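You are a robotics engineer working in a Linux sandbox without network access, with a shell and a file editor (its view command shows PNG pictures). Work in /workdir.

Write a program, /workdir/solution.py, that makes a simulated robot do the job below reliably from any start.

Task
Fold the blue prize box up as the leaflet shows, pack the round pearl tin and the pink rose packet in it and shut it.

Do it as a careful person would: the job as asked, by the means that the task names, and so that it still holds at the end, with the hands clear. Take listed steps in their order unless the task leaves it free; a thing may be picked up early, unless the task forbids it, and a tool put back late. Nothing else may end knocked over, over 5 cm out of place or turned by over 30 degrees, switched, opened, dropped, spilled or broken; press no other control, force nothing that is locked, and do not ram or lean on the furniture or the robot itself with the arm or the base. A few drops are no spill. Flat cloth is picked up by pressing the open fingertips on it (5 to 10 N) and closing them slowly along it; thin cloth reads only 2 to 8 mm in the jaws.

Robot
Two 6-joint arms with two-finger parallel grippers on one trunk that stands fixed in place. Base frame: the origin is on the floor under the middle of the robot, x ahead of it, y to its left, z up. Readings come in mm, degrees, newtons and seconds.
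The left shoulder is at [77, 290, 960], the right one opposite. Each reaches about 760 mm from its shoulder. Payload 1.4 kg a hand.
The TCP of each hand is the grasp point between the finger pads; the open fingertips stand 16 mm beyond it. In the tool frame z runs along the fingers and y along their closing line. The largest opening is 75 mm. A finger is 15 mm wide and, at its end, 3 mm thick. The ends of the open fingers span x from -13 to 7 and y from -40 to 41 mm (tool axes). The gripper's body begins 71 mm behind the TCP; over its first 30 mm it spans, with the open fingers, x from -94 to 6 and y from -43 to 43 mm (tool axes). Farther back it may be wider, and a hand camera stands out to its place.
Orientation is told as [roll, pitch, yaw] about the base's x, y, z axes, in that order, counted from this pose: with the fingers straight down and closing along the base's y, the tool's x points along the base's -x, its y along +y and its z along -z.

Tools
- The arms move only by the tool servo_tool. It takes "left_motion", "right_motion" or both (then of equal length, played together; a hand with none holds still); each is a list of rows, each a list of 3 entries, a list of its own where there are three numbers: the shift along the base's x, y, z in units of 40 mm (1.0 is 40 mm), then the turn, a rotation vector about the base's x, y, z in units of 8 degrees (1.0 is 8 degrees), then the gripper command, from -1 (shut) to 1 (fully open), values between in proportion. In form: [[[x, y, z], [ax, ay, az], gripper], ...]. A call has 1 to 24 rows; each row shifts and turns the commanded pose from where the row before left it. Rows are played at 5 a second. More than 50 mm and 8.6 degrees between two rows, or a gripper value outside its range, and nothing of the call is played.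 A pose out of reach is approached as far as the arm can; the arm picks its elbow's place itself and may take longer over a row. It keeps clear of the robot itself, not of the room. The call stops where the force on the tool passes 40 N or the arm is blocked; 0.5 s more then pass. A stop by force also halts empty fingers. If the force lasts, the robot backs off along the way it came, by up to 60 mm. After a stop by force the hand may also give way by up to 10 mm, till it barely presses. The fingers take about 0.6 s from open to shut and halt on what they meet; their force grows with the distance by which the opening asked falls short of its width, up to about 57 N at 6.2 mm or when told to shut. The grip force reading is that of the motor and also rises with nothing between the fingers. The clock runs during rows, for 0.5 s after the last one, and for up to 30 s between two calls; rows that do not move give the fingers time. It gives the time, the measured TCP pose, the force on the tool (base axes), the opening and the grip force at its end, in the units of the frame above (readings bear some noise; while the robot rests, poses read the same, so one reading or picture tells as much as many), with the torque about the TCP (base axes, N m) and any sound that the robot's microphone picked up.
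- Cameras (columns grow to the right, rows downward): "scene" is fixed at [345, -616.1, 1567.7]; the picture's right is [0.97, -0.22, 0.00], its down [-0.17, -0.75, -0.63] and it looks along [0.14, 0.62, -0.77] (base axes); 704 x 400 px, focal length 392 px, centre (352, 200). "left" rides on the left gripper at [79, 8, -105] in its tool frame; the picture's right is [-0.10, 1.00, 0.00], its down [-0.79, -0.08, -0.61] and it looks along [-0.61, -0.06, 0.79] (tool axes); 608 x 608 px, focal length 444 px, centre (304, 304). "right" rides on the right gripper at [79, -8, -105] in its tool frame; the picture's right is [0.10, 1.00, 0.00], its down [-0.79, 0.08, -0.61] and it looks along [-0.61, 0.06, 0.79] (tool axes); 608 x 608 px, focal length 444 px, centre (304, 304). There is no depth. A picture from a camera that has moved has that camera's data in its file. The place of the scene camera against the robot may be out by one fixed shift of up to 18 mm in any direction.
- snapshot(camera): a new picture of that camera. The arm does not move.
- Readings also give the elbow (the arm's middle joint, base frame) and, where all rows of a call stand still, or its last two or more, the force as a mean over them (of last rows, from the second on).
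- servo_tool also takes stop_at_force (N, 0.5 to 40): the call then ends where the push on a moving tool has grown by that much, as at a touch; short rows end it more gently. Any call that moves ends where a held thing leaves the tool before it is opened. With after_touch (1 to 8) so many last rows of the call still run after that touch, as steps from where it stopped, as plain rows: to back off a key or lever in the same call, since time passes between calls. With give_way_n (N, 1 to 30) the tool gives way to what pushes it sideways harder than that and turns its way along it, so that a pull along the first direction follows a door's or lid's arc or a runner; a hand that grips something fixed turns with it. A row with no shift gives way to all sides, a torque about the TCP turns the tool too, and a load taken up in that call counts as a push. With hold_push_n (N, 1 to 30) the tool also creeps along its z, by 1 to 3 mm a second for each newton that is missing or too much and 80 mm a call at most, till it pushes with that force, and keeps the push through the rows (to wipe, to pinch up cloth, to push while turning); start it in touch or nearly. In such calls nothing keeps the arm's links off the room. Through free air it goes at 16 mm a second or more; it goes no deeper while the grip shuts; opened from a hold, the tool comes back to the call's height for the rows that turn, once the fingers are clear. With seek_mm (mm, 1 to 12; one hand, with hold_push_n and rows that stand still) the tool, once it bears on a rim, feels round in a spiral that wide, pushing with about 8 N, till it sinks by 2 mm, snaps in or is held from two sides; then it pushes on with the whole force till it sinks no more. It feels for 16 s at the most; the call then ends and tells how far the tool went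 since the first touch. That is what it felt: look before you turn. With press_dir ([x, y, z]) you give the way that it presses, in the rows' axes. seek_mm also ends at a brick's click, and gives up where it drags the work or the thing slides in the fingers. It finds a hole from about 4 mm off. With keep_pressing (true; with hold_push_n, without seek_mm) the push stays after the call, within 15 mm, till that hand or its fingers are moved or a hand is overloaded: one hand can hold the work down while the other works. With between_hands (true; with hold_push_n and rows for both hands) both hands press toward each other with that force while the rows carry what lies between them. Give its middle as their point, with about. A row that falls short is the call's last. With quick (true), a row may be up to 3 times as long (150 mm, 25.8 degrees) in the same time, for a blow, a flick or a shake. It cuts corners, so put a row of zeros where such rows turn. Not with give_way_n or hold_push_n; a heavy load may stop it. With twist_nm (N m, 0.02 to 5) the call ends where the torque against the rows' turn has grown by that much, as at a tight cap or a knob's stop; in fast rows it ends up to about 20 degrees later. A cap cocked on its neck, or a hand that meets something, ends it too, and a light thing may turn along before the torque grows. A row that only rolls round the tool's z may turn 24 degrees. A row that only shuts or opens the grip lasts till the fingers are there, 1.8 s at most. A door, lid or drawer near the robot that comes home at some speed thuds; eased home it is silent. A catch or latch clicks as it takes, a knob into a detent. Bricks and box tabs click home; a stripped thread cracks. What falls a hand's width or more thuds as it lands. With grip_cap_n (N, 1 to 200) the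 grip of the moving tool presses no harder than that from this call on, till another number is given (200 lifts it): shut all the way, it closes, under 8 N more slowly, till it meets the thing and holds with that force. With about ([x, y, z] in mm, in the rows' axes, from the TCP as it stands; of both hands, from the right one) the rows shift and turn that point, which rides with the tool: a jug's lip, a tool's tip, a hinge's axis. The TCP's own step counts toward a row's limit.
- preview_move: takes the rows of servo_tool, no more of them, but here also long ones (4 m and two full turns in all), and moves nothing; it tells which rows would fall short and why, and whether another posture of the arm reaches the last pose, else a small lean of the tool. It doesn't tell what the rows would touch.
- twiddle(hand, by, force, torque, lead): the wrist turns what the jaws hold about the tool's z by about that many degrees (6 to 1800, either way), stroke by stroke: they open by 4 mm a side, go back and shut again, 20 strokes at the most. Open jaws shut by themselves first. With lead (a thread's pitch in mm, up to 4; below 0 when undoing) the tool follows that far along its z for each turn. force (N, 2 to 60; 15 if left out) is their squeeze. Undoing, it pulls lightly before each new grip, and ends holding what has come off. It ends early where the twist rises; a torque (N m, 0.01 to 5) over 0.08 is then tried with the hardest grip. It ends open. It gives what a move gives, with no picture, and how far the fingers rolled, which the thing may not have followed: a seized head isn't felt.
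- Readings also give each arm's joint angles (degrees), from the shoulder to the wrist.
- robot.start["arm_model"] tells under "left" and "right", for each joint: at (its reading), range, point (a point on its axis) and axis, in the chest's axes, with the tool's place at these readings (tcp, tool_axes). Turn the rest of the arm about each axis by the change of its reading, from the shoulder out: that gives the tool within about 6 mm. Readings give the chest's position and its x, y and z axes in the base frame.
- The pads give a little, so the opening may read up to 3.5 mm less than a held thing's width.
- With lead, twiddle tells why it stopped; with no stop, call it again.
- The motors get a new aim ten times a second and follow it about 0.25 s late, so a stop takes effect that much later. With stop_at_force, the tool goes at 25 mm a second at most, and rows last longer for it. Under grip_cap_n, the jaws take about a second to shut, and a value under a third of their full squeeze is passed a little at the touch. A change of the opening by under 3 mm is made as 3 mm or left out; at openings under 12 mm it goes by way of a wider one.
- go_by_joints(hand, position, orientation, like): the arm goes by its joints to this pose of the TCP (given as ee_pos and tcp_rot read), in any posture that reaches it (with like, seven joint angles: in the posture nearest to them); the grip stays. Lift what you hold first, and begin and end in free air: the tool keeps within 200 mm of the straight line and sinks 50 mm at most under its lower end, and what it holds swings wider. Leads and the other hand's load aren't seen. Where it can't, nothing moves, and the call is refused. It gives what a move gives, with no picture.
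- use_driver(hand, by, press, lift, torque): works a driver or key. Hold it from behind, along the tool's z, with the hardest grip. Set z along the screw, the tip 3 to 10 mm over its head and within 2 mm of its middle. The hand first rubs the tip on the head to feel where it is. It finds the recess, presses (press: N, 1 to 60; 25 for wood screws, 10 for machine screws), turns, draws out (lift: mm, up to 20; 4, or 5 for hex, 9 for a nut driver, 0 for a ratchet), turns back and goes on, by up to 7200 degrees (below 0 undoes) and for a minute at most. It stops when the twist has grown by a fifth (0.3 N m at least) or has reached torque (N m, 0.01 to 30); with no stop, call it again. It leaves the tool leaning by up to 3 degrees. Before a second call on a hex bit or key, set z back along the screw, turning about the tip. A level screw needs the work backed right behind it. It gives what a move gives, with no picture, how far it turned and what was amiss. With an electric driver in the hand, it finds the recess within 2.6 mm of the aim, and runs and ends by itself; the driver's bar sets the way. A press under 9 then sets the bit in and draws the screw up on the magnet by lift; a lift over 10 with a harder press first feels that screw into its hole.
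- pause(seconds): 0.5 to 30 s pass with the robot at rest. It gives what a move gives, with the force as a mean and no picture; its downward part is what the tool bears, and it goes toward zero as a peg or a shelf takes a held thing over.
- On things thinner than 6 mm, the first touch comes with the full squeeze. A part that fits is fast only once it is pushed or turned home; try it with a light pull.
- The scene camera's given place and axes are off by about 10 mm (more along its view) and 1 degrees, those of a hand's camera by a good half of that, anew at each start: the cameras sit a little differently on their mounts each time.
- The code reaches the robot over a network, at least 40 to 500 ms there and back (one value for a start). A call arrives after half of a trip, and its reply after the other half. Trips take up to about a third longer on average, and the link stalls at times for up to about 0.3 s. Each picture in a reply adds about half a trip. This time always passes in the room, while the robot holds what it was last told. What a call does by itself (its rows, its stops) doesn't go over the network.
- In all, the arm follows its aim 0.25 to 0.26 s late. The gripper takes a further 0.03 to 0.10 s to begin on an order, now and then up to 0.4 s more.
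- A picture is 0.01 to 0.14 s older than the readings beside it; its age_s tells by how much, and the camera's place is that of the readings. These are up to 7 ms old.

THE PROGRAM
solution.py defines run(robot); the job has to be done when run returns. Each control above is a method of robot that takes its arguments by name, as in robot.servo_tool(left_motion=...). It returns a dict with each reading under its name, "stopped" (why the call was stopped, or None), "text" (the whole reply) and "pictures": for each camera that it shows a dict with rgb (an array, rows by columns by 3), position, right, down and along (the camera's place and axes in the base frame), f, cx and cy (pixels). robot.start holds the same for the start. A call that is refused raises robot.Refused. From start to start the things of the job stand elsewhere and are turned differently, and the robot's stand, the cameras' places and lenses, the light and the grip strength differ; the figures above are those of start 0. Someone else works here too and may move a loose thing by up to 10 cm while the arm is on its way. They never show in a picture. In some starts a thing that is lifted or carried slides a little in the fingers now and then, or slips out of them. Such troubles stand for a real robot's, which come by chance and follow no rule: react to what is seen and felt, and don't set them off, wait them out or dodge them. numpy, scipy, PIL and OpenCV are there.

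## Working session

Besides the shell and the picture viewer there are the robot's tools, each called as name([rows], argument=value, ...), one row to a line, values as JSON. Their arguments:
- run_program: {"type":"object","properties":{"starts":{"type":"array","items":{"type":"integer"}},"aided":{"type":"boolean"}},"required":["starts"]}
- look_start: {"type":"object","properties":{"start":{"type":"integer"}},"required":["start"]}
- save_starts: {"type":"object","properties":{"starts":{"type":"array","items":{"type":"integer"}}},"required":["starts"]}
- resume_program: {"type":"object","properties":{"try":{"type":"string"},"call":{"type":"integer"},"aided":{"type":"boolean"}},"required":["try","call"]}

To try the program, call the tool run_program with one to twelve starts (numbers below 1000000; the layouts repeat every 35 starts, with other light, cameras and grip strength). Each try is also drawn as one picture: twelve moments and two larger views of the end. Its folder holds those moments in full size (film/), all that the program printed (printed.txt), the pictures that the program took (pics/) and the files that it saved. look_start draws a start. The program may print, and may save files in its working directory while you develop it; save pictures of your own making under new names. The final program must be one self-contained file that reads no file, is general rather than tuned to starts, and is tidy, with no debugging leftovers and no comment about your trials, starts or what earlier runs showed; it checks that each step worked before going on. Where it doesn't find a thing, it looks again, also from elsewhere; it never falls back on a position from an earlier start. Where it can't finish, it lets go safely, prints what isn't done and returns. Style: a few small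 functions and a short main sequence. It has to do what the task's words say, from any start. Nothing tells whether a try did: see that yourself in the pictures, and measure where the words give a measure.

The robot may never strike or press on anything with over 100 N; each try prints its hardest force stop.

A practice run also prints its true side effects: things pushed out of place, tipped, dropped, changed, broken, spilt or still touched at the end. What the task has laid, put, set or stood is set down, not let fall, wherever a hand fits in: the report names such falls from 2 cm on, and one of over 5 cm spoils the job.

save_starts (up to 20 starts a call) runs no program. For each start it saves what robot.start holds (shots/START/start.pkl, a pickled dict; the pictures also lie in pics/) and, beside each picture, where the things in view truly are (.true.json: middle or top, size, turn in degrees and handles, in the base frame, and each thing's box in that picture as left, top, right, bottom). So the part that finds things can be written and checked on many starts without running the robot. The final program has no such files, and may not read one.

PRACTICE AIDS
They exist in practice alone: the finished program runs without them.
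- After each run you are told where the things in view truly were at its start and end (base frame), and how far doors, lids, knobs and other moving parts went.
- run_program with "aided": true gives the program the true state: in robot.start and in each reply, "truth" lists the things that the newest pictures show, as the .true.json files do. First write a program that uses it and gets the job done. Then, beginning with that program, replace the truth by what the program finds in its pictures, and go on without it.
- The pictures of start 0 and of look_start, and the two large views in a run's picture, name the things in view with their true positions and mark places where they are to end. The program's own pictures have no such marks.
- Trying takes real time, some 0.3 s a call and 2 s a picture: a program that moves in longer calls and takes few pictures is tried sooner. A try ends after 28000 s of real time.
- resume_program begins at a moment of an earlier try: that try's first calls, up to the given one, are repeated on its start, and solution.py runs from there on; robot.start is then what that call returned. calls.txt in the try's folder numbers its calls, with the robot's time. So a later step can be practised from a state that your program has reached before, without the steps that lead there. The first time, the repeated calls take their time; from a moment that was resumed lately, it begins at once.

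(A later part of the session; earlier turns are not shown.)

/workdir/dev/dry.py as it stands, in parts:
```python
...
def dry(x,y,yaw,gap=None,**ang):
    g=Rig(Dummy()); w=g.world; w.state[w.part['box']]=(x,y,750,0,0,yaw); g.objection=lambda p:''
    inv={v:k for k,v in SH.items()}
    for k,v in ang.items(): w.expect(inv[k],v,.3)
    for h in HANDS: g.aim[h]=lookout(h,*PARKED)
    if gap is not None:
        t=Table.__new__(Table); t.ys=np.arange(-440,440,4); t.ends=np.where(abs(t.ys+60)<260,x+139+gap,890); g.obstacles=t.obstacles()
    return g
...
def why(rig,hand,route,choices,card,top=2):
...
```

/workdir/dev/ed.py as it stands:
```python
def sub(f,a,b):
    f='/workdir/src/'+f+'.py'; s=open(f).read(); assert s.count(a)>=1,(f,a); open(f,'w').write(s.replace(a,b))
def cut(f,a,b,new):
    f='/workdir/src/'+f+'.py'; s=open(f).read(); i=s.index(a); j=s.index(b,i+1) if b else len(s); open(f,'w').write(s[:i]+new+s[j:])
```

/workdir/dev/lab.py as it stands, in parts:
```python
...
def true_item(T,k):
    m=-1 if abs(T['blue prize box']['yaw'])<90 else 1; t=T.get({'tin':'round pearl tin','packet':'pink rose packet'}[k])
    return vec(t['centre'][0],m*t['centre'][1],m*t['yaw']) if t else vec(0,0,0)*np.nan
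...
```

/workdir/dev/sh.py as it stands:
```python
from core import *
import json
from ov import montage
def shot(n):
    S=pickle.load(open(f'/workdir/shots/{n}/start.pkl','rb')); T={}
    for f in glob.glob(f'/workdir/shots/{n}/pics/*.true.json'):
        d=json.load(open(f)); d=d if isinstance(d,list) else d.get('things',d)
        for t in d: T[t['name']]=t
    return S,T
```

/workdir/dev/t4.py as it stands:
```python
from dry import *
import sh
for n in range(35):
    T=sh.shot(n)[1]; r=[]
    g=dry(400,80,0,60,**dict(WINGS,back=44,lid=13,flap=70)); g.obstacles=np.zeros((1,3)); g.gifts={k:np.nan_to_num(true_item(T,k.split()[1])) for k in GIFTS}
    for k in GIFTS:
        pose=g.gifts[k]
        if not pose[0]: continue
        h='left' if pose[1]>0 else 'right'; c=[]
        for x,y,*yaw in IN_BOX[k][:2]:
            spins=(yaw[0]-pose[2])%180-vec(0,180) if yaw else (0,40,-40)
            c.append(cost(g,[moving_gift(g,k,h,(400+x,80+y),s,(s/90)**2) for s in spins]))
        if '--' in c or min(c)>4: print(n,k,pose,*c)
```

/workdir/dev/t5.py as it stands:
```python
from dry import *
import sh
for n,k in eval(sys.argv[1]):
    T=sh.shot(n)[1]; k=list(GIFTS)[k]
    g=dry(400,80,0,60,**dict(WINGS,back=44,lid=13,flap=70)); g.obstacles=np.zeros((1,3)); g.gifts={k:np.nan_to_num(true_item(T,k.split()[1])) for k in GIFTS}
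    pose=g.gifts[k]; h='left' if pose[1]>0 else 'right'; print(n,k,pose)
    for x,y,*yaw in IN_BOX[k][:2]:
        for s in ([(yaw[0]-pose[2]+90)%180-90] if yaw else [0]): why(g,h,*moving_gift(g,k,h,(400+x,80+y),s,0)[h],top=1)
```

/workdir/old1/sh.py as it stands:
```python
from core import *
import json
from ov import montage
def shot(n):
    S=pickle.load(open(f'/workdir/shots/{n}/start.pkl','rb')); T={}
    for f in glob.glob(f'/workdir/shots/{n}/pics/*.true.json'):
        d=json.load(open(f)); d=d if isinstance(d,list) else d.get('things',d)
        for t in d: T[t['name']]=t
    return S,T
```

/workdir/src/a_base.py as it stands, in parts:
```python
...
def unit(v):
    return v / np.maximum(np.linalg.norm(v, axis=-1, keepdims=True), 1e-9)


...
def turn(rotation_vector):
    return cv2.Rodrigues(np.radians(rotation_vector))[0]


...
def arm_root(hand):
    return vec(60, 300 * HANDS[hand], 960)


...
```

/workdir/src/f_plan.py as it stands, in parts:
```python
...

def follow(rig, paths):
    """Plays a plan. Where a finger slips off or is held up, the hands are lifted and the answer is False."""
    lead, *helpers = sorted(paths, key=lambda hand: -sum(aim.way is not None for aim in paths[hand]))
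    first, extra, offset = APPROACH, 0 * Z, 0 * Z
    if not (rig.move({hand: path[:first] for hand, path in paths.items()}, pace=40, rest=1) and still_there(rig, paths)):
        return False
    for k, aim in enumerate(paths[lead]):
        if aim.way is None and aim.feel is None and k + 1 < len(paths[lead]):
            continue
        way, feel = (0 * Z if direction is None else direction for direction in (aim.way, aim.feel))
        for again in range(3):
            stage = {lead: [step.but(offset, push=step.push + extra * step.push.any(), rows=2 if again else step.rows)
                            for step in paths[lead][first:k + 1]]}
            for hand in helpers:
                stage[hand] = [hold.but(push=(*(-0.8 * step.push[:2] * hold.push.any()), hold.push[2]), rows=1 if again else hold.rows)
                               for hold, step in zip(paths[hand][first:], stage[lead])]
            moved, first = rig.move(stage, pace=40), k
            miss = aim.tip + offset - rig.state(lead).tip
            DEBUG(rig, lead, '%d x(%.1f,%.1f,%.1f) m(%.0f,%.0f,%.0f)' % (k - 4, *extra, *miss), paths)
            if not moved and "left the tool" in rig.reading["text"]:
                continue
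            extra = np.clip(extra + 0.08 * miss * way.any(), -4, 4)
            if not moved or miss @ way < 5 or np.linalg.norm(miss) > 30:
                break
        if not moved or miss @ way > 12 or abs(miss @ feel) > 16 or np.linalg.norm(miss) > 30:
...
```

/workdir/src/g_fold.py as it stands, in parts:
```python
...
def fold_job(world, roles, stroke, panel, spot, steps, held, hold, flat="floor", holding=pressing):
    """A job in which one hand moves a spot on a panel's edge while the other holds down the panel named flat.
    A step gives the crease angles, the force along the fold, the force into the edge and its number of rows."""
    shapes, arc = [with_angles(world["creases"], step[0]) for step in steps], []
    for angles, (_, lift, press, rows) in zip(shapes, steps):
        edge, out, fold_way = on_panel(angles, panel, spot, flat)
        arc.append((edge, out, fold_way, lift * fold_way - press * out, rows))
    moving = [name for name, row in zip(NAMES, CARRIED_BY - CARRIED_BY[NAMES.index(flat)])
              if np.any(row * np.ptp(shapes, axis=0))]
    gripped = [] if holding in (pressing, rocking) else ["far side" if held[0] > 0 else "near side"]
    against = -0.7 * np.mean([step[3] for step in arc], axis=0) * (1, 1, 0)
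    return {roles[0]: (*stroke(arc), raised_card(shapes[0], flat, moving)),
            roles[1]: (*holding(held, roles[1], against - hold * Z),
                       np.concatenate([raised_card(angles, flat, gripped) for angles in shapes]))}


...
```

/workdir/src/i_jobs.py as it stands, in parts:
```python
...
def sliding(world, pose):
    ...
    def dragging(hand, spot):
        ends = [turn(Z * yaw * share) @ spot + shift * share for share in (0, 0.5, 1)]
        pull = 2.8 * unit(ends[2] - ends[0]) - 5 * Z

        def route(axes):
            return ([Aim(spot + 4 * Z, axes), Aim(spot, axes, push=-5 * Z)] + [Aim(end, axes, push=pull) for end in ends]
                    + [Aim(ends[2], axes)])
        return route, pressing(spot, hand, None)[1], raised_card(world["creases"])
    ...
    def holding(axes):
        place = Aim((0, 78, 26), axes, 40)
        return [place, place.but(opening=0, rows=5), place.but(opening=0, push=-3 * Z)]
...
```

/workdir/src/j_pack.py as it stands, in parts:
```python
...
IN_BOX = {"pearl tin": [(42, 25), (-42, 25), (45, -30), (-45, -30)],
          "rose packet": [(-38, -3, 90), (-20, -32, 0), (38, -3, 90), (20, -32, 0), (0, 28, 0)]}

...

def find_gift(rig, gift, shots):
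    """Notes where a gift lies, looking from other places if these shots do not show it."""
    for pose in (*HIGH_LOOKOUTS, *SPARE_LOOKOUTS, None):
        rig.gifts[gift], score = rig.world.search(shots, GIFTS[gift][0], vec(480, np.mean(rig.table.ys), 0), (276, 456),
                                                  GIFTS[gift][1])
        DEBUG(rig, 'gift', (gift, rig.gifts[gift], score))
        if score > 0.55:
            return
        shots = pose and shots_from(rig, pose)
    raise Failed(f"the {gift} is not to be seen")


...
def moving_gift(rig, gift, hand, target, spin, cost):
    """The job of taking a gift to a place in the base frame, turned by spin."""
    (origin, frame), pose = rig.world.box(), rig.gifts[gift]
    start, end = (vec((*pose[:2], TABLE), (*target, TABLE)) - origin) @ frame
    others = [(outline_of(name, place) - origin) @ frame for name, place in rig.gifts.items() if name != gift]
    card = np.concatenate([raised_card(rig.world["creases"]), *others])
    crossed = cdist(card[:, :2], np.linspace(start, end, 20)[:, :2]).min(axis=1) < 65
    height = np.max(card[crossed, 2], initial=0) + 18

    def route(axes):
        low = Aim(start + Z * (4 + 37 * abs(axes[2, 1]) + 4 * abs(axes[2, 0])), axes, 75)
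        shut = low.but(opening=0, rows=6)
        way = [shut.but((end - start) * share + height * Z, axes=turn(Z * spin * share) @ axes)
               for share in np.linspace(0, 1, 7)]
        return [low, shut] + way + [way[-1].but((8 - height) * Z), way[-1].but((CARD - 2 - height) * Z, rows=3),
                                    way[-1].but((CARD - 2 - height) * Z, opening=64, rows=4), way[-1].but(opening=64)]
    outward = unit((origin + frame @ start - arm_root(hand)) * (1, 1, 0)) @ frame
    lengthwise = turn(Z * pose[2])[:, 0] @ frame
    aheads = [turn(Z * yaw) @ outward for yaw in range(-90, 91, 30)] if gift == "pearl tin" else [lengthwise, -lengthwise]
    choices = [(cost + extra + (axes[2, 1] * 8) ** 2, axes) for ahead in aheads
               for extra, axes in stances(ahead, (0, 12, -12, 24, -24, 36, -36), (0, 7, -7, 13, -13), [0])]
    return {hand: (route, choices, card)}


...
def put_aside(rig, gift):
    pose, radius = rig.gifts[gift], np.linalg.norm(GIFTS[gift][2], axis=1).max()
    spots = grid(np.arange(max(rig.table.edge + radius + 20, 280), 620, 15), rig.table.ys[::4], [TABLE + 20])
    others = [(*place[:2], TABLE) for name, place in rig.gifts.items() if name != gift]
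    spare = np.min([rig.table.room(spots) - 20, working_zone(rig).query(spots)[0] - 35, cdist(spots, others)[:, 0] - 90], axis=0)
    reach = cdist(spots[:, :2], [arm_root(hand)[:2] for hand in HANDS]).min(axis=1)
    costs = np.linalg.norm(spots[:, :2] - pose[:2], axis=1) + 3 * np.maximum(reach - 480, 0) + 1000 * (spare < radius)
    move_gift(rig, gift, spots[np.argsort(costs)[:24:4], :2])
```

run_program(starts=[15,5,7,11,22], aided=true)

```text
start 15: the program ran to its end; ended at 178 s after 78 calls; force stops 0; side effects: none; picture: runs/062_start15/film.png
truly, at the start (base frame, mm): blue prize box middle [461.0, -76.0, 751.0], turned -175.0 degrees; round pearl tin middle [360.0, 229.0, 760.0], turned 10.0 degrees; blue prize box inside top [461.0, -78.0, 753.0], turned -175.0 degrees; pink rose packet middle [588.0, -475.0, 760.0], turned -86.0 degrees; blue prize box right back ear middle [355.0, -191.0, 751.0], turned to 0.0 degrees (shut 90.0, open 0.0); blue prize box right front ear middle [337.0, 21.0, 751.0], turned to -0.0 degrees (shut 90.0, open 0.0); blue prize box right lid wing middle [375.0, -294.0, 751.0], turned to 0.0 degrees (shut 90.0, open 0.0); blue prize box right side middle [346.0, -86.0, 751.0], turned to 0.0 degrees (shut 90.0, open 0.0); blue prize box back wall middle [470.0, -181.0, 751.0], turned to -0.0 degrees (shut 90.0, open 0.0); blue prize box lid middle [479.0, -281.0, 751.0], turned to 0.0 degrees (shut 90.0, open 0.0); blue prize box wall top middle [449.0, 57.0, 751.0], turned to -0.0 degrees (shut 90.0, open 0.0); blue prize box inner wall middle [447.0, 84.0, 751.0], turned to 0.0 degrees (shut 90.0, open 0.0); blue prize box front wall middle [452.0, 30.0, 751.0], turned to -0.0 degrees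 (shut 90.0, open 0.0); blue prize box lid flap middle [488.0, -377.0, 751.0], turned to 0.0 degrees (shut 90.0, open 0.0); blue prize box left back ear middle [585.0, -170.0, 751.0], turned to 0.0 degrees (shut 90.0, open 0.0); blue prize box left lid wing middle [585.0, -275.0, 751.0], turned to 0.0 degrees (shut 90.0, open 0.0)
truly, at the end (base frame, mm): blue prize box middle [411.0, 5.0, 752.0], turned -179.0 degrees; round pearl tin middle [361.0, 287.0, 760.0], turned 10.0 degrees; blue prize box inside top [411.0, 3.0, 753.0], turned -179.0 degrees; pink rose packet middle [588.0, -475.0, 760.0], turned -86.0 degrees; blue prize box lid flap middle [417.0, -297.0, 752.0], turned to 0.2 degrees (shut 90.0, open 0.0); blue prize box right lid wing middle [310.0, -206.0, 752.0], turned to 0.2 degrees (shut 90.0, open 0.0); blue prize box lid middle [415.0, -201.0, 751.0], turned to 0.0 degrees (shut 90.0, open 0.0); blue prize box inner wall middle [408.0, 165.0, 752.0], turned to 0.2 degrees (shut 90.0, open 0.0); blue prize box wall top middle [408.0, 138.0, 752.0], turned to 0.2 degrees (shut 90.0, open 0.0); blue prize box front wall middle [409.0, 111.0, 752.0], turned to -0.0 degrees (shut 90.0, open 0.0); blue prize box left lid wing middle [521.0, -202.0, 752.0], turned to 0.1 degrees (shut 90.0, open 0.0); blue prize box right front ear middle [293.0, 110.0, 752.0], turned to 0.1 degrees (shut 90.0, open 0.0); blue prize box right back ear middle [298.0, -102.0, 752.0], turned to 0.1 degrees (shut 90.0, open 0.0); blue prize box back wall middle [413.0, -101.0, 752.0], turned to -0.0 degrees (shut 90.0, open 0.0); blue prize box left front ear middle [524.0, 115.0, 752.0], turned to 0.1 degrees (shut 90.0, open 0.0); blue prize box left back ear middle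 [529.0, -98.0, 752.0], turned to -0.0 degrees (shut 90.0, open 0.0)
truly, parts that move: blue prize box right back ear turns from 90 (shut) to 0 (open) degrees: 0 at the start, 0 to 0.1 on the way, 0.1 at the end; blue prize box right front ear turns from 90 (shut) to 0 (open) degrees: -0 at the start, -0 to 0.1 on the way, 0.1 at the end; blue prize box right lid wing turns from 90 (shut) to 0 (open) degrees: 0 at the start, 0 to 0.2 on the way, 0.2 at the end; blue prize box right side turns from 90 (shut) to 0 (open) degrees: 0 at the start, 0 to 0.1 on the way, 0.1 at the end; blue prize box back wall turns from 90 (shut) to 0 (open) degrees: -0 at the start, -0 to -0 on the way, -0 at the end; blue prize box lid turns from 90 (shut) to 0 (open) degrees: 0 at the start, 0 to 0 on the way, 0 at the end; blue prize box wall top turns from 90 (shut) to 0 (open) degrees: -0 at the start, -0.1 to 0.2 on the way, 0.2 at the end; blue prize box inner wall turns from 90 (shut) to 0 (open) degrees: 0 at the start, 0 to 0.2 on the way, 0.2 at the end

start 5: the program ran to its end; ended at 153 s after 76 calls; force stops 0; side effects: none; picture: runs/062_start5/film.png
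truly, at the start (base frame, mm): blue prize box middle [317.0, -15.0, 751.0], turned 176.0 degrees; round pearl tin middle [344.0, 264.0, 760.0], turned -54.0 degrees; blue prize box inside top [317.0, -17.0, 753.0], turned 176.0 degrees; blue prize box wall top middle [327.0, 117.0, 751.0], turned to -0.0 degrees (shut 90.0, open 0.0); blue prize box front wall middle [325.0, 90.0, 751.0], turned to -0.0 degrees (shut 90.0, open 0.0); blue prize box inner wall middle [329.0, 144.0, 751.0], turned to 0.0 degrees (shut 90.0, open 0.0); blue prize box right front ear middle [210.0, 100.0, 751.0], turned to -0.0 degrees (shut 90.0, open 0.0); blue prize box back wall middle [309.0, -121.0, 751.0], turned to -0.0 degrees (shut 90.0, open 0.0); blue prize box lid middle [302.0, -221.0, 751.0], turned to 0.0 degrees (shut 90.0, open 0.0); blue prize box left front ear middle [441.0, 83.0, 751.0], turned to -0.0 degrees (shut 90.0, open 0.0); blue prize box left back ear middle [424.0, -129.0, 751.0], turned to 0.0 degrees (shut 90.0, open 0.0); blue prize box right back ear middle [194.0, -112.0, 751.0], turned to 0.0 degrees (shut 90.0, open 0.0); blue prize box right side middle [202.0, -7.0, 751.0], turned to 0.0 degrees (shut 90.0, open 0.0); blue prize box left lid wing middle [406.0, -232.0, 751.0], turned to 0.0 degrees (shut 90.0, open 0.0); blue prize box right lid wing middle [196.0, -216.0, 751.0], turned to 0.0 degrees (shut 90.0, open 0.0); blue prize box left side middle [433.0, -24.0, 751.0], turned to 0.0 degrees (shut 90.0, open 0.0)
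truly, at the end (base frame, mm): blue prize box middle [375.0, 18.0, 752.0], turned 179.0 degrees; round pearl tin middle [336.0, 305.0, 760.0], turned -53.0 degrees; blue prize box inside top [375.0, 17.0, 753.0], turned 179.0 degrees; pink rose packet middle [536.0, -349.0, 760.0], turned -42.0 degrees; blue prize box lid flap middle [371.0, -284.0, 752.0], turned to 0.3 degrees (shut 90.0, open 0.0); blue prize box lid middle [372.0, -188.0, 751.0], turned to 0.0 degrees (shut 90.0, open 0.0); blue prize box right lid wing middle [267.0, -189.0, 752.0], turned to 0.2 degrees (shut 90.0, open 0.0); blue prize box inner wall middle [378.0, 178.0, 752.0], turned to 0.0 degrees (shut 90.0, open 0.0); blue prize box left lid wing middle [477.0, -193.0, 752.0], turned to 0.2 degrees (shut 90.0, open 0.0); blue prize box wall top middle [377.0, 151.0, 752.0], turned to 0.3 degrees (shut 90.0, open 0.0); blue prize box front wall middle [377.0, 124.0, 752.0], turned to -0.0 degrees (shut 90.0, open 0.0); blue prize box right front ear middle [261.0, 127.0, 752.0], turned to 0.0 degrees (shut 90.0, open 0.0); blue prize box back wall middle [374.0, -88.0, 752.0], turned to -0.0 degrees (shut 90.0, open 0.0); blue prize box right back ear middle [258.0, -85.0, 752.0], turned to 0.0 degrees (shut 90.0, open 0.0); blue prize box left back ear middle [489.0, -89.0, 752.0], turned to -0.0 degrees (shut 90.0, open 0.0); blue prize box left front ear middle [492.0, 124.0, 752.0], turned to 0.0 degrees (shut 90.0, open 0.0)
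truly, parts that move: blue prize box wall top turns from 90 (shut) to 0 (open) degrees: -0 at the start, -0 to 0.3 on the way, 0.3 at the end; blue prize box front wall turns from 90 (shut) to 0 (open) degrees: -0 at the start, -0 to -0 on the way, -0 at the end; blue prize box inner wall turns from 90 (shut) to 0 (open) degrees: 0 at the start, 0 to 0 on the way, 0 at the end; blue prize box right front ear turns from 90 (shut) to 0 (open) degrees: -0 at the start, -0 to -0 on the way, 0 at the end; blue prize box back wall turns from 90 (shut) to 0 (open) degrees: -0 at the start, -0 to -0 on the way, -0 at the end; blue prize box lid turns from 90 (shut) to 0 (open) degrees: 0 at the start, 0 to 0 on the way, 0 at the end; blue prize box left front ear turns from 90 (shut) to 0 (open) degrees: -0 at the start, -0 to -0 on the way, 0 at the end; blue prize box left back ear turns from 90 (shut) to 0 (open) degrees: 0 at the start, 0 to 0 on the way, -0 at the end

start 7: the program ran to its end; ended at 182 s after 76 calls; force stops 0; side effects: none; picture: runs/062_start7/film.png
truly, at the start (base frame, mm): blue prize box middle [472.0, -150.0, 752.0], turned -20.0 degrees; round pearl tin middle [508.0, 340.0, 760.0], turned -49.0 degrees; blue prize box inside top [472.0, -148.0, 753.0], turned -20.0 degrees; pink rose packet middle [642.0, -406.0, 760.0], turned 95.0 degrees; blue prize box inner wall middle [416.0, -300.0, 751.0], turned to 0.0 degrees (shut 90.0, open 0.0); blue prize box wall top middle [425.0, -275.0, 752.0], turned to 0.0 degrees (shut 90.0, open 0.0); blue prize box left front ear middle [326.0, -210.0, 752.0], turned to 0.0 degrees (shut 90.0, open 0.0); blue prize box front wall middle [435.0, -249.0, 752.0], turned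 to 0.0 degrees (shut 90.0, open 0.0); blue prize box left lid wing middle [446.0, 83.0, 751.0], turned to 0.0 degrees (shut 90.0, open 0.0); cotton craft rag middle [628.0, -672.0, 951.0], its own corners [[742.0, -562.0, 951.0], [524.0, -556.0, 951.0], [518.0, -776.0, 951.0], [735.0, -782.0, 951.0]], 100% lying open; blue prize box right front ear middle [543.0, -291.0, 752.0], turned to -0.0 degrees (shut 90.0, open 0.0)
truly, at the end (base frame, mm): blue prize box middle [398.0, -18.0, 752.0], turned -2.0 degrees; round pearl tin middle [508.0, 340.0, 760.0], turned -49.0 degrees; blue prize box inside top [398.0, -17.0, 753.0], turned -2.0 degrees; pink rose packet middle [642.0, -406.0, 760.0], turned 95.0 degrees; blue prize box lid flap middle [409.0, 284.0, 752.0], turned to 0.1 degrees (shut 90.0, open 0.0); blue prize box left lid wing middle [300.0, 195.0, 752.0], turned to 0.2 degrees (shut 90.0, open 0.0); blue prize box inner wall middle [392.0, -178.0, 752.0], turned to -0.0 degrees (shut 90.0, open 0.0); blue prize box lid middle [405.0, 188.0, 751.0], turned to 0.0 degrees (shut 90.0, open 0.0); blue prize box wall top middle [393.0, -151.0, 752.0], turned to 0.5 degrees (shut 90.0, open 0.0); blue prize box front wall middle [394.0, -124.0, 752.0], turned to -0.0 degrees (shut 90.0, open 0.0); blue prize box left front ear middle [278.0, -121.0, 752.0], turned to 0.1 degrees (shut 90.0, open 0.0); blue prize box right lid wing middle [511.0, 187.0, 752.0], turned to 0.2 degrees (shut 90.0, open 0.0); blue prize box left back ear middle [286.0, 91.0, 752.0], turned to -0.0 degrees (shut 90.0, open 0.0); blue prize box back wall middle [402.0, 87.0, 752.0], turned to -0.0 degrees (shut 90.0, open 0.0); blue prize box right front ear middle [509.0,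 -130.0, 752.0], turned to 0.1 degrees (shut 90.0, open 0.0); blue prize box right back ear middle [517.0, 82.0, 752.0], turned to 0.1 degrees (shut 90.0, open 0.0)
truly, parts that move: blue prize box inner wall turns from 90 (shut) to 0 (open) degrees: 0 at the start, 0 to 0 on the way, -0 at the end; blue prize box wall top turns from 90 (shut) to 0 (open) degrees: 0 at the start, 0 to 0.5 on the way, 0.5 at the end; blue prize box left front ear turns from 90 (shut) to 0 (open) degrees: 0 at the start, 0 to 0.1 on the way, 0.1 at the end; blue prize box front wall turns from 90 (shut) to 0 (open) degrees: 0 at the start, 0 to 0 on the way, -0 at the end; blue prize box left lid wing turns from 90 (shut) to 0 (open) degrees: 0 at the start, 0 to 0.2 on the way, 0.2 at the end; blue prize box right front ear turns from 90 (shut) to 0 (open) degrees: -0 at the start, -0 to 0.1 on the way, 0.1 at the end; blue prize box left side turns from 90 (shut) to 0 (open) degrees: 0 at the start, 0 to 0.1 on the way, 0.1 at the end; blue prize box right side turns from 90 (shut) to 0 (open) degrees: 0 at the start, 0 to 0.1 on the way, 0.1 at the end

start 11: the program ran to its end; ended at 200 s after 88 calls; force stops 0; side effects: none; picture: runs/062_start11/film.png
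truly, at the start (base frame, mm): blue prize box middle [502.0, -171.0, 751.0], turned 174.0 degrees; round pearl tin middle [447.0, 175.0, 760.0], turned -38.0 degrees; blue prize box inside top [501.0, -172.0, 753.0], turned 174.0 degrees; pink rose packet middle [619.0, -505.0, 760.0], turned 9.0 degrees; blue prize box right front ear middle [399.0, -51.0, 751.0], turned to -0.0 degrees (shut 90.0, open 0.0); blue prize box right side middle [387.0, -158.0, 751.0], turned to 0.0 degrees (shut 90.0, open 0.0); blue prize box right lid wing middle [373.0, -367.0, 751.0], turned to 0.0 degrees (shut 90.0, open 0.0); blue prize box inner wall middle [520.0, -12.0, 751.0], turned to 0.0 degrees (shut 90.0, open 0.0); blue prize box wall top middle [517.0, -38.0, 751.0], turned to -0.0 degrees (shut 90.0, open 0.0); blue prize box front wall middle [513.0, -66.0, 751.0], turned to -0.0 degrees (shut 90.0, open 0.0); blue prize box lid flap middle [468.0, -471.0, 751.0], turned to 0.0 degrees (shut 90.0, open 0.0); blue prize box lid middle [478.0, -376.0, 751.0], turned to 0.0 degrees (shut 90.0, open 0.0); blue prize box right back ear middle [375.0, -262.0, 751.0], turned to 0.0 degrees (shut 90.0, open 0.0); blue prize box left front ear middle [628.0, -77.0, 751.0], turned to -0.0 degrees (shut 90.0, open 0.0); blue prize box back wall middle [490.0, -276.0, 751.0], turned to -0.0 degrees (shut 90.0, open 0.0)
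truly, at the end (base frame, mm): blue prize box middle [403.0, 1.0, 752.0], turned -179.0 degrees; round pearl tin middle [535.0, 247.0, 760.0], turned -80.0 degrees; blue prize box inside top [403.0, -1.0, 753.0], turned -179.0 degrees; pink rose packet middle [619.0, -505.0, 760.0], turned 9.0 degrees; blue prize box lid flap middle [409.0, -301.0, 752.0], turned to 0.5 degrees (shut 90.0, open 0.0); blue prize box right lid wing middle [302.0, -210.0, 752.0], turned to 0.6 degrees (shut 90.0, open 0.0); blue prize box lid middle [407.0, -205.0, 751.0], turned to 0.0 degrees (shut 90.0, open 0.0); blue prize box inner wall middle [400.0, 161.0, 752.0], turned to 0.1 degrees (shut 90.0, open 0.0); blue prize box wall top middle [401.0, 134.0, 752.0], turned to 0.8 degrees (shut 90.0, open 0.0); blue prize box front wall middle [401.0, 107.0, 751.0], turned to -0.0 degrees (shut 90.0, open 0.0); blue prize box right front ear middle [286.0, 106.0, 752.0], turned to 0.1 degrees (shut 90.0, open 0.0); blue prize box left lid wing middle [513.0, -206.0, 752.0], turned to 0.4 degrees (shut 90.0, open 0.0); blue prize box right back ear middle [290.0, -106.0, 752.0], turned to 0.1 degrees (shut 90.0, open 0.0); blue prize box back wall middle [405.0, -105.0, 752.0], turned to -0.0 degrees (shut 90.0, open 0.0); blue prize box left front ear middle [517.0, 111.0, 752.0], turned to 0.1 degrees (shut 90.0, open 0.0); blue prize box left back ear middle [521.0, -102.0, 752.0], turned to 0.1 degrees (shut 90.0, open 0.0)
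truly, parts that move: blue prize box right front ear turns from 90 (shut) to 0 (open) degrees: -0 at the start, -0 to 0.1 on the way, 0.1 at the end; blue prize box right side turns from 90 (shut) to 0 (open) degrees: 0 at the start, 0 to 0.1 on the way, 0 at the end; blue prize box right lid wing turns from 90 (shut) to 0 (open) degrees: 0 at the start, 0 to 0.6 on the way, 0.6 at the end; blue prize box inner wall turns from 90 (shut) to 0 (open) degrees: 0 at the start, 0 to 0.1 on the way, 0.1 at the end; blue prize box wall top turns from 90 (shut) to 0 (open) degrees: -0 at the start, -0.1 to 0.8 on the way, 0.8 at the end; blue prize box front wall turns from 90 (shut) to 0 (open) degrees: -0 at the start, -0.1 to -0 on the way, -0 at the end; blue prize box lid flap turns from 90 (shut) to 0 (open) degrees: 0 at the start, 0 to 0.5 on the way, 0.5 at the end; blue prize box lid turns from 90 (shut) to 0 (open) degrees: 0 at the start, 0 to 0.1 on the way, 0 at the end

start 22: the program ran to its end; ended at 172 s after 78 calls; force stops 0; side effects: none; picture: runs/062_start22/film.png
truly, at the start (base frame, mm): blue prize box middle [464.0, 49.0, 751.0], turned -172.0 degrees; round pearl tin middle [453.0, 352.0, 760.0], turned -33.0 degrees; blue prize box inside top [465.0, 47.0, 753.0], turned -172.0 degrees; pink rose packet middle [585.0, -325.0, 760.0], turned -4.0 degrees; blue prize box right front ear middle [335.0, 140.0, 751.0], turned to -0.0 degrees (shut 90.0, open 0.0); blue prize box right side middle [350.0, 33.0, 751.0], turned to 0.0 degrees (shut 90.0, open 0.0); blue prize box front wall middle [450.0, 154.0, 751.0], turned to -0.0 degrees (shut 90.0, open 0.0); blue prize box wall top middle [446.0, 181.0,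 751.0], turned to -0.0 degrees (shut 90.0, open 0.0); blue prize box inner wall middle [442.0, 208.0, 751.0], turned to 0.0 degrees (shut 90.0, open 0.0); blue prize box right back ear middle [364.0, -71.0, 751.0], turned to 0.0 degrees (shut 90.0, open 0.0); blue prize box left front ear middle [564.0, 171.0, 751.0], turned to -0.0 degrees (shut 90.0, open 0.0); blue prize box back wall middle [479.0, -56.0, 751.0], turned to -0.0 degrees (shut 90.0, open 0.0); blue prize box left side middle [579.0, 65.0, 751.0], turned to 0.0 degrees (shut 90.0, open 0.0); cotton craft rag middle [578.0, -672.0, 951.0], its own corners [[692.0, -562.0, 951.0], [474.0, -556.0, 951.0], [468.0, -776.0, 951.0], [685.0, -782.0, 951.0]], 100% lying open; blue prize box right lid wing middle [388.0, -173.0, 751.0], turned to 0.0 degrees (shut 90.0, open 0.0); blue prize box left back ear middle [593.0, -39.0, 751.0], turned to 0.0 degrees (shut 90.0, open 0.0)
truly, at the end (base frame, mm): blue prize box middle [410.0, 12.0, 752.0], turned -179.0 degrees; round pearl tin middle [453.0, 352.0, 760.0], turned -33.0 degrees; blue prize box inside top [410.0, 10.0, 753.0], turned -179.0 degrees; pink rose packet middle [538.0, -381.0, 760.0], turned -3.0 degrees; blue prize box lid flap middle [417.0, -290.0, 752.0], turned to 0.1 degrees (shut 90.0, open 0.0); blue prize box right lid wing middle [309.0, -200.0, 752.0], turned to 0.2 degrees (shut 90.0, open 0.0); blue prize box inner wall middle [406.0, 172.0, 752.0], turned to -0.0 degrees (shut 90.0, open 0.0); blue prize box lid middle [415.0, -194.0, 751.0], turned to 0.0 degrees (shut 90.0, open 0.0); blue prize box wall top middle [407.0, 145.0, 752.0], turned to 0.5 degrees (shut 90.0, open 0.0); blue prize box front wall middle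 [408.0, 118.0, 752.0], turned to -0.0 degrees (shut 90.0, open 0.0); blue prize box right front ear middle [292.0, 117.0, 752.0], turned to 0.1 degrees (shut 90.0, open 0.0); blue prize box left lid wing middle [520.0, -195.0, 752.0], turned to 0.1 degrees (shut 90.0, open 0.0); blue prize box right back ear middle [297.0, -96.0, 752.0], turned to 0.1 degrees (shut 90.0, open 0.0); blue prize box back wall middle [412.0, -94.0, 752.0], turned to -0.0 degrees (shut 90.0, open 0.0); blue prize box left front ear middle [523.0, 122.0, 752.0], turned to 0.1 degrees (shut 90.0, open 0.0); blue prize box left back ear middle [528.0, -90.0, 752.0], turned to 0.0 degrees (shut 90.0, open 0.0)
truly, parts that move: blue prize box right front ear turns from 90 (shut) to 0 (open) degrees: -0 at the start, -0 to 0.1 on the way, 0.1 at the end; blue prize box right side turns from 90 (shut) to 0 (open) degrees: 0 at the start, 0 to 0.1 on the way, 0.1 at the end; blue prize box front wall turns from 90 (shut) to 0 (open) degrees: -0 at the start, -0 to -0 on the way, -0 at the end; blue prize box wall top turns from 90 (shut) to 0 (open) degrees: -0 at the start, -0 to 0.5 on the way, 0.5 at the end; blue prize box inner wall turns from 90 (shut) to 0 (open) degrees: 0 at the start, 0 to 0 on the way, -0 at the end; blue prize box right back ear turns from 90 (shut) to 0 (open) degrees: 0 at the start, 0 to 0.1 on the way, 0.1 at the end; blue prize box left front ear turns from 90 (shut) to 0 (open) degrees: -0 at the start, -0 to 0.1 on the way, 0.1 at the end; blue prize box back wall turns from 90 (shut) to 0 (open) degrees: -0 at the start, -0.1 to -0 on the way, -0 at the end
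```

```bash
cd /workdir; V=XXX bash dev/L 062
```

```text
#### runs/062_start11
look 12 0.98 (504,-163,-6) e(2,8,0.5)
look 15 0.98 (506,-163,-6) e(4,8,0.4)
look 18 0.97 (504,-162,-5) e(2,9,0.6)
gift 18 tin 1.52 (441,185,0) e(-6,10,38)
gift 18 packet 0.73 (624,-492,10) e(5,13,1)
== 19 putting the pearl tin aside t=31  plan 3s l lean(-2,-12) yaw -101 o75
gift 22 tin 0.92 (443,184,0) e(-4,9,38)
look 28 0.97 (505,-163,-6) e(3,8,0.5)
gift 28 tin 1.23 (389,99,0) e(-2,6,39)
== 28 putting the pearl tin aside t=49  plan 3s l lean(-5,-11) yaw 64 o75
gift 32 tin 1.00 (385,97,0) e(-6,4,39)
look 38 0.96 (505,-162,-6) e(3,9,0.5)
gift 38 tin 1.05 (529,255,0) e(-6,8,80)
== 38 moving the box t=74  plan 5s l lean(-15,19) yaw 33 o0 r lean(-0,-20) yaw -90 o0
 glance 43 0.98 2092 (1.1,2,0.7) (2.4,1.1,-0.8)
look 48 0.95 (427,-23,1) e(-1,9,0.7)
== 48 moving the box t=101  plan 6s l lean(-0,20) yaw -90 o0 r lean(-0,-20) yaw -90 o0
 glance 53 0.90 2313 (-0.6,0.2,-0.0) (-0.8,0.4,-0.2)
look 58 0.93 (412,0,2) e(-1,8,1.1)
== 58 moving the box t=125  plan 6s l lean(-0,20) yaw -90 o0 r lean(-0,-20) yaw -90 o0
 glance 63 0.89 2318 (-0.1,0.3,0.0) (-0.5,0.2,-0.1)
look 68 0.91 (406,8,3) e(-0,9,0.6)
== 68 moving the box t=150  plan 6s l lean(-0,20) yaw -90 o0 r lean(-0,-20) yaw -90 o0
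 glance 73 0.90 2275 (0.4,0.2,0.0) (-0.3,-0.1,0.0)
look 78 0.91 (403,9,2) e(-1,8,1.2)
== 78 moving the box t=175  plan 5s l lean(-0,20) yaw -90 o0 r lean(-0,-20) yaw -90 o0
 glance 83 0.86 2300 (0.1,-0.2,-0.0) (-0.5,-0.4,0.0)
look 88 0.91 (402,10,2) e(-1,9,1.1)
FAILED moving the box did not come off
88 x=403
real 176 s
#### runs/062_start15
look 12 0.98 (454,-69,6) e(-7,7,0.9)
look 15 0.97 (453,-70,6) e(-8,6,0.8)
look 18 0.98 (452,-69,6) e(-9,7,0.9)
gift 18 tin 1.28 (344,237,0) e(-16,8,-10)
gift 18 packet 0.72 (583,-466,-87) e(-5,9,-1)
== 19 putting the pearl tin aside t=33  plan 3s l lean(-4,-11) yaw -108 o75
gift 22 tin 0.97 (343,235,0) e(-17,6,-10)
look 28 0.96 (453,-70,6) e(-8,6,0.9)
gift 28 tin 0.66 (349,291,0) e(-12,4,-10)
== 28 moving the box t=51  plan 5s l lean(-0,20) yaw -90 o0 r lean(-0,-20) yaw -90 o0
 glance 33 0.90 2269 (-0.4,0.5,0.0) (2,0.6,0.8)
look 38 0.97 (419,-11,4) e(-10,6,0.5)
== 38 moving the box t=76  plan 7s l lean(-0,20) yaw -90 o0 r lean(-0,-20) yaw -90 o0
 glance 43 0.91 2265 (-0.3,0.2,-0.1) (0.3,0.2,0.1)
look 48 0.97 (408,4,3) e(-10,5,0.3)
== 48 moving the box t=101  plan 6s l lean(-0,20) yaw -90 o0 r lean(-0,-20) yaw -90 o0
 glance 53 0.88 2111 (-0.1,-0.3,-0.0) (0.3,-0.4,0.0)
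look 58 0.98 (403,9,2) e(-11,6,0.5)
== 58 moving the box t=127  plan 5s l lean(-0,20) yaw -90 o0 r lean(-0,-20) yaw -90 o0
 glance 63 0.89 2109 (-0.3,-0.5,-0.1) (0,-0.5,0.0)
look 68 0.97 (401,11,2) e(-11,6,1.2)
== 68 moving the box t=152  plan 5s l lean(-0,20) yaw -90 o0 r lean(-0,-20) yaw -90 o0
 glance 73 0.89 2124 (-0.2,-0.3,-0.1) (0.3,-0.4,0.0)
look 78 0.98 (400,11,2) e(-11,6,0.9)
FAILED moving the box did not come off
78 x=411 y=5
real 150 s
#### runs/062_start22
look 12 0.98 (452,55,9) e(-12,6,1.2)
look 15 0.98 (453,57,9) e(-11,8,1.1)
look 18 0.97 (451,56,9) e(-13,7,1.1)
gift 18 tin 1.23 (433,359,0) e(-20,7,33)
gift 18 packet 1.13 (576,-317,-3) e(-9,8,1)
== 19 putting the rose packet aside t=33  plan 2s r lean(-23,5) yaw -12 o75
gift 22 packet 0.89 (580,-317,-3) e(-5,8,1)
look 28 0.98 (453,58,9) e(-11,9,1.2)
gift 28 packet 0.51 (508,-342,-83) e(-30,39,-80)
gift 31 packet 0.75 (532,-374,-3) e(-6,7,-0)
== 31 moving the box t=59  plan 4s l lean(-0,20) yaw -90 o0 r lean(-0,-20) yaw -90 o0
 glance 35 0.91 2595 (0.3,0.1,0.1) (0.7,-0.3,0.1)
look 40 0.98 (416,29,5) e(-10,7,1.1)
== 40 moving the box t=80  plan 5s l lean(-0,20) yaw -90 o0 r lean(-0,-20) yaw -90 o0
 glance 45 0.92 2565 (0.2,-0.3,0.1) (0.1,-0.3,0.2)
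look 50 0.98 (404,22,4) e(-11,6,1.7)
== 50 moving the box t=105  plan 6s l lean(-0,20) yaw -90 o0 r lean(-0,-20) yaw -90 o0
 glance 55 0.92 2569 (0.1,-0.1,0.1) (-0.1,-0.1,0.1)
look 60 0.98 (401,20,3) e(-11,6,0.9)
== 60 moving the box t=130  plan 7s l lean(-0,20) yaw -90 o0 r lean(-0,-20) yaw -90 o0
 glance 65 0.93 2559 (-0.1,-0.1,0.1) (-0.4,-0.2,0.1)
look 70 0.98 (399,19,3) e(-11,6,0.8)
== 70 moving the box t=156  plan 5s l lean(-0,20) yaw -90 o0 r lean(-0,-20) yaw 90 o0
 glance 74 0.92 2395 (-0.1,-0.1,0.0) (-0.2,-0.2,-0.0)
look 78 0.98 (399,18,3) e(-11,6,1.5)
FAILED moving the box did not come off
78 x=410 y=12
real 160 s
#### runs/062_start5
look 12 0.98 (320,-24,-7) e(3,-9,-2.6)
look 15 0.98 (322,-26,-7) e(5,-11,-2.5)
look 18 0.99 (319,-24,-7) e(2,-9,-2.5)
gift 18 tin 0.84 (553,134,0) e(209,-130,54)
gift 18 packet 1.01 (521,-369,-43) e(-15,-20,-1)
== 19 putting the pearl tin aside t=34  plan 4s l lean(-21,-13) yaw -132 o75
gift 22 tin 0.28 (575,155,0) e(231,-109,54)
look 25 0.97 (321,-26,-6) e(4,-11,-2.2)
gift 25 tin 1.14 (356,251,0) e(12,-13,54)
== 25 putting the pearl tin aside t=45  plan 4s l lean(-0,-0) yaw 87 o75
gift 29 tin 1.00 (357,252,0) e(13,-12,54)
look 36 0.97 (320,-26,-6) e(3,-11,-2.3)
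gift 36 tin 0.79 (351,291,0) e(15,-14,53)
== 36 moving the box t=74  plan 5s l lean(-0,20) yaw -90 o0 r lean(-0,-20) yaw 58 o0
 glance 40 0.90 2408 (0,-1,-0.1) (1.3,-0.6,-0.6)
look 44 0.98 (364,-3,-4) e(3,-13,-2.1)
== 44 moving the box t=90  plan 7s l lean(-0,20) yaw -90 o0 r lean(-0,-20) yaw 90 o0
 glance 48 0.93 2311 (-0.2,-0.1,-0.0) (0.6,-0.1,0.0)
look 52 0.98 (374,1,-3) e(4,-13,-2.3)
== 52 moving the box t=106  plan 5s l lean(-0,20) yaw -90 o0 r lean(-0,-20) yaw 90 o0
 glance 56 0.92 2314 (-0.2,-0.2,-0.0) (0.6,-0.2,0.0)
look 60 0.98 (378,4,-3) e(5,-13,-2.1)
== 60 moving the box t=121  plan 7s l lean(-0,20) yaw -90 o0 r lean(-0,-20) yaw 90 o0
 glance 64 0.92 2315 (-0.1,-0,0.0) (0.8,-0,0.0)
look 68 0.98 (379,5,-3) e(4,-13,-2.0)
== 68 moving the box t=137  plan 5s l lean(-0,20) yaw -90 o0 r lean(-0,-20) yaw 90 o0
 glance 72 0.91 2332 (-0.2,-0.2,-0.0) (0.5,-0.3,0.0)
look 76 0.98 (380,6,-3) e(5,-12,-1.9)
FAILED moving the box did not come off
76 x=375 y=18
real 152 s
#### runs/062_start7
look 21 0.98 (477,153,21) e(5,3,1.0)
look 24 0.98 (480,153,21) e(8,3,1.0)
look 27 0.98 (476,152,21) e(4,2,0.9)
gift 27 tin 1.27 (513,-338,0) e(5,2,-49)
gift 27 packet 0.64 (621,413,-93) e(-21,7,2)
== 28 moving the box t=54  plan 5s l lean(-0,20) yaw -90 o0 r lean(-15,-19) yaw -61 o0
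 glance 32 0.89 2171 (-1.3,0.6,0.1) (-1.2,-0.6,-0.2)
look 36 0.98 (424,46,8) e(5,3,0.4)
== 36 moving the box t=74  plan 5s l lean(-0,20) yaw -90 o0 r lean(-0,-20) yaw -90 o0
 glance 41 0.91 2445 (-1.1,0,-0.1) (-2.5,0.1,0.2)
look 46 0.98 (409,25,4) e(5,1,0.4)
== 46 moving the box t=100  plan 6s l lean(-0,20) yaw -90 o0 r lean(-0,-20) yaw -90 o0
 glance 51 0.90 2413 (-0.8,-0.2,-0.1) (-1.9,-0.2,0.1)
look 56 0.98 (405,21,3) e(5,1,0.1)
== 56 moving the box t=127  plan 7s l lean(-0,20) yaw -90 o0 r lean(-0,-20) yaw -90 o0
 glance 61 0.90 2407 (-0.6,-0.1,-0.1) (-1.8,-0.2,0.0)
look 66 0.97 (403,20,3) e(5,2,0.6)
== 66 moving the box t=154  plan 6s l lean(-0,20) yaw -90 o0 r lean(-0,-20) yaw -90 o0
 glance 71 0.91 2356 (-0.3,0.2,-0.1) (-1.3,0,-0.0)
look 76 0.97 (402,19,2) e(4,1,0.5)
FAILED moving the box did not come off
76 x=398 y=18 yaw=2
real 166 s
```

```bash
cd /workdir; bash dev/L 062_start11 19,48; sed -n 19,40p runs/062_start11/calls.txt | cut -c1-200; cat runs/062_start11/printed.txt | head; ls runs/062_start11 runs/062_start11/pics | head -40
```

```text
#### runs/062_start11
== 19 putting the pearl tin aside t=31  plan 3s l lean(-2,-12) yaw -101 o75
gift 22 tin 0.92 (443,184,0) e(-4,9,38)
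23 . grip l(-95,339,2) x=502 y=-171 yaw=-6
look 28 0.97 (505,-163,-6) e(3,8,0.5)
gift 28 tin 1.23 (389,99,0) e(-2,6,39)
== 28 putting the pearl tin aside t=49  plan 3s l lean(-5,-11) yaw 64 o75
gift 32 tin 1.00 (385,97,0) e(-6,4,39)
33 . grip l(-146,247,3) o 48.5
look 38 0.96 (505,-162,-6) e(3,9,0.5)
gift 38 tin 1.05 (529,255,0) e(-6,8,80)
== 38 moving the box t=74  plan 5s l lean(-15,19) yaw 33 o0 r lean(-0,-20) yaw -90 o0
 glance 43 0.98 2092 (1.1,2,0.7) (2.4,1.1,-0.8)
44 . 8 m(-1,-0,-2) l(-162,273,87) r(-127,-63,88) x=428 y=-32 yaw=0
look 48 0.95 (427,-23,1) e(-1,9,0.7)
== 48 moving the box t=101  plan 6s l lean(-0,20) yaw -90 o0 r lean(-0,-20) yaw -90 o0
19 31.9 s servo_tool
20 33.7 s preview_move
21 36.4 s servo_tool
22 36.5 s snapshot
23 43.9 s servo_tool
24 46.1 s servo_tool
25 47.0 s servo_tool
26 49.9 s servo_tool
27 50.1 s snapshot
28 50.4 s snapshot
29 52.7 s preview_move
30 58.2 s servo_tool
31 59.0 s servo_tool
32 59.2 s snapshot
33 64.5 s servo_tool
34 69.7 s servo_tool
35 70.5 s servo_tool
36 74.7 s servo_tool
37 74.9 s snapshot
38 75.2 s snapshot
39 78.2 s preview_move
40 84.3 s servo_tool
runs/062_start11:
calls.txt
film
film.png
log.txt
pics
printed.txt
rec.pkl
solution.py

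runs/062_start11/pics:
000_left.json
000_left.png
000_right.json
000_right.png
000_scene.json
000_scene.png
002_left.json
002_left.png
003_right.json
003_right.png
006_left.json
006_left.png
007_right.json
007_right.png
010_left.json
010_left.png
011_right.json
011_right.png
014_left.json
014_left.png
015_right.json
015_right.png
017_left.json
017_left.png
018_right.json
018_right.png
021_left.json
021_left.png
022_right.json
```

```bash
cd /workdir/dev; cat > /tmp/e.py <<'EOF'
from ed import *
sub('f_plan','''            for hand in helpers:
                stage[hand] = [hold.but(push=(*(-0.8 * step.push[:2] * hold.push.any()), hold.push[2]), rows=1 if again else hold.rows)
                               for hold, step in zip(paths[hand][first:], stage[lead])]
''','''            for hand in helpers:
                stage[hand] = [hold.but(push=bracing(hold, step), rows=1 if again else hold.rows) if way.any() or feel.any()
                               else hold for hold, step in zip(paths[hand][first:], stage[lead])]
''')
sub('f_plan','''def follow(rig, paths):''','''def bracing(hold, step):
    """The force with which a hand holds the card against the other one's push."""
    return *(-0.8 * step.push[:2] * hold.push.any()), hold.push[2]


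def follow(rig, paths):''')
sub('g_fold','''            roles[1]: (*holding(held, roles[1], against - hold * Z),''','''            roles[1]: (*holding(held, roles[1], against - hold * Z),''')
sub('i_jobs','for share in (0, 0.5, 1)]','for share in (0, 0.6, 1.15)]')
cut('j_pack','    crossed = cdist(','    outward = unit(','''    shares = np.linspace(0, 1, 11)
    gaps = cdist(card[:, :2], (start + np.outer(shares, end - start))[:, :2]) - gift_radius(gift) - 15
    heights = np.max(card[:, 2:] - 2 * np.maximum(gaps, 0), axis=0, initial=0) + 15

    def route(axes):
        low = Aim(start + Z * (4 + 37 * abs(axes[2, 1]) + 4 * abs(axes[2, 0])), axes, 75)
        shut = low.but(opening=0, rows=6)
        way = [shut.but((end - start) * share + height * Z, axes=turn(Z * spin * share) @ axes)
               for share, height in zip(shares, heights)]
        down = way[-1].but((CARD - 2 - heights[-1]) * Z, rows=3)
        return [low, shut, *way, down.but(7 * Z), down, down.but(opening=64, rows=4), way[-1].but(opening=64)]
''')
sub('j_pack','def find_gift(','''def gift_radius(gift):
    return np.linalg.norm(GIFTS[gift][2], axis=1).max()


def find_gift(''')
sub('j_pack','rig.gifts[gift], np.linalg.norm(GIFTS[gift][2], axis=1).max()','rig.gifts[gift], gift_radius(gift)')
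sub('j_pack','[(-38, -3, 90), (-20, -32, 0), (38, -3, 90), (20, -32, 0), (0, 28, 0)]','[(-20, -32, 0), (-30, -10, 135), (-38, -3, 90), (20, -32, 0), (38, -3, 90), (0, 28, 0)]')
EOF
PYTHONPATH=. python /tmp/e.py; sed -i 's/IN_BOX\[k\]\[:2\]/IN_BOX[k][:3]/' t4.py t5.py; time python t4.py
```

```text
2 pearl tin [ 621.  237. -172.] 4.4 5.6 5.6
2 rose packet [ 664. -393.  -22.] 6.5 7.3 --
6 rose packet [ 572. -250.  158.] 3.2 3.1 --
7 rose packet [642. 406. -95.] 10.6 11.8 13.5
8 rose packet [ 598. -521.   -9.] 6.1 7.4 --
11 rose packet [ 619. -505.    9.] 6.4 8.3 --
12 rose packet [ 591.  391. -118.] 4.1 5.0 6.5
14 pearl tin [628. 170. 159.] -- -- --
15 rose packet [ 588. -475.  -86.] 5.7 5.2 5.0
16 pearl tin [627. 237. 117.] -- -- --
18 pearl tin [646. 338. 133.] -- -- --
18 rose packet [ 621. -415.  -64.] 6.8 6.6 --
22 rose packet [ 585. -325.   -4.] 3.1 3.9 --
28 rose packet [ 620. -405.   24.] 4.5 5.9 --
30 pearl tin [ 632.  272. -129.] 5.3 -- --
32 rose packet [ 597. -380.  169.] 3.1 4.2 --
34 pearl tin [636. 218. -21.] -- -- --
real	4m19.311s
user	4m15.446s
sys	0m0.187s
```

```bash
cd /workdir/dev; python t5.py "[(14,0),(18,0)]"
```

```text
14 pearl tin [628. 170. 159.]
    left lean(-21,-12) yaw -133 q6=4@0 card=6@6 q3=23@17
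    left lean(-13,-4) yaw -133 card=-7@14 q6=3@0 q3=6@17
    left lean(-13,-4) yaw -133 card=2@15 q6=3@0 q3=6@17
18 pearl tin [646. 338. 133.]
    left lean(-12,-8) yaw -116 q3=1@17 q6=3@0 q4=20@17
    left lean(-17,-5) yaw -116 card=-6@15 q6=1@0 q3=22@17
    left lean(-17,-5) yaw -116 q6=1@0 card=1@15 q3=22@17
```

```bash
cd /workdir/dev; cat > /tmp/t.py <<'EOF'
from dry import *
import sh
n=14;k='pearl tin'
T=sh.shot(n)[1]
g=dry(400,80,0,60,**dict(WINGS,back=44,lid=13,flap=70)); g.obstacles=np.zeros((1,3)); g.gifts={k:np.nan_to_num(true_item(T,k.split()[1])) for k in GIFTS}
r,c,card=moving_gift(g,k,'left',(442,105),0,0)['left']
for i in (105,110,115,120,125): why(g,'left',r,[c[i]],card,1)
EOF
PYTHONPATH=. python /tmp/t.py
```

```text
Traceback (most recent call last):
  File "/tmp/t.py", line 1, in <module>
    from dry import *
  File "/workdir/dev/dry.py", line 1, in <module>
    from lab import *
  File "/workdir/dev/lab.py", line 1, in <module>
    from core import *
  File "/workdir/dev/core.py", line 5, in <module>
    for _f in sorted(glob.glob('/workdir/src/[a-y]_*.py')): exec(compile(open(_f).read(),_f,'exec'))
                                                            ~~~~^^^^^^^^^^^^^^^^^^^^^^^^^^^^^^^^^^^^
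  File "/workdir/src/a_base.py", line 12, in <module>
    import cv2
ModuleNotFoundError: No module named 'cv2'
```

```bash
cd /workdir/dev; python - < /tmp/t.py
```

```text
    left lean(-0,-0) yaw 167 q6=-62@0 q3=-18@0 q4=-3@17
    left lean(-12,3) yaw 167 q6=-62@0 card=-10@15 q3=25@17
    left lean(12,-3) yaw 167 q6=-62@0 q3=-18@0 q4=-14@17
    left lean(-23,5) yaw 167 q6=-62@0 card=-14@15 table=26@0
    left lean(23,-5) yaw 167 q6=-62@0 q4=-25@9 q3=-18@0
```

```bash
cd /workdir/dev; python - <<'EOF'
from ed import *
sub('j_pack','outward = unit((origin + frame @ start - arm_root(hand)) * (1, 1, 0)) @ frame','inward = unit((arm_root(hand) - origin - frame @ start) * (1, 1, 0)) @ frame')
sub('j_pack','[turn(Z * yaw) @ outward for yaw in range(-90, 91, 30)]','[turn(Z * yaw) @ inward for yaw in (0, 40, -40)]')
sub('j_pack','(0, 12, -12, 24, -24, 36, -36)','(0, 12, -12, -24, -36)')
EOF
time python t4.py
```

```text
2 rose packet [ 664. -393.  -22.] 6.5 7.3 --
4 pearl tin [327. 187.  16.] 4.5 4.5 4.5
6 rose packet [ 572. -250.  158.] 3.2 3.1 --
7 rose packet [642. 406. -95.] 10.6 11.8 13.5
8 rose packet [ 598. -521.   -9.] 6.1 7.4 --
11 rose packet [ 619. -505.    9.] 6.4 8.3 --
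12 rose packet [ 591.  391. -118.] 4.1 5.0 6.5
14 pearl tin [628. 170. 159.] 6.4 6.3 6.5
15 rose packet [ 588. -475.  -86.] 5.7 5.2 5.0
16 pearl tin [627. 237. 117.] 4.4 4.4 4.4
18 pearl tin [646. 338. 133.] 6.4 6.3 6.7
18 rose packet [ 621. -415.  -64.] 6.8 6.6 --
22 rose packet [ 585. -325.   -4.] 3.1 3.9 --
28 rose packet [ 620. -405.   24.] 4.5 5.9 --
30 pearl tin [ 632.  272. -129.] 4.7 4.7 4.7
32 rose packet [ 597. -380.  169.] 3.1 4.2 --
34 pearl tin [636. 218. -21.] 6.4 6.3 6.5
real	2m44.116s
user	2m42.632s
sys	0m0.177s
```

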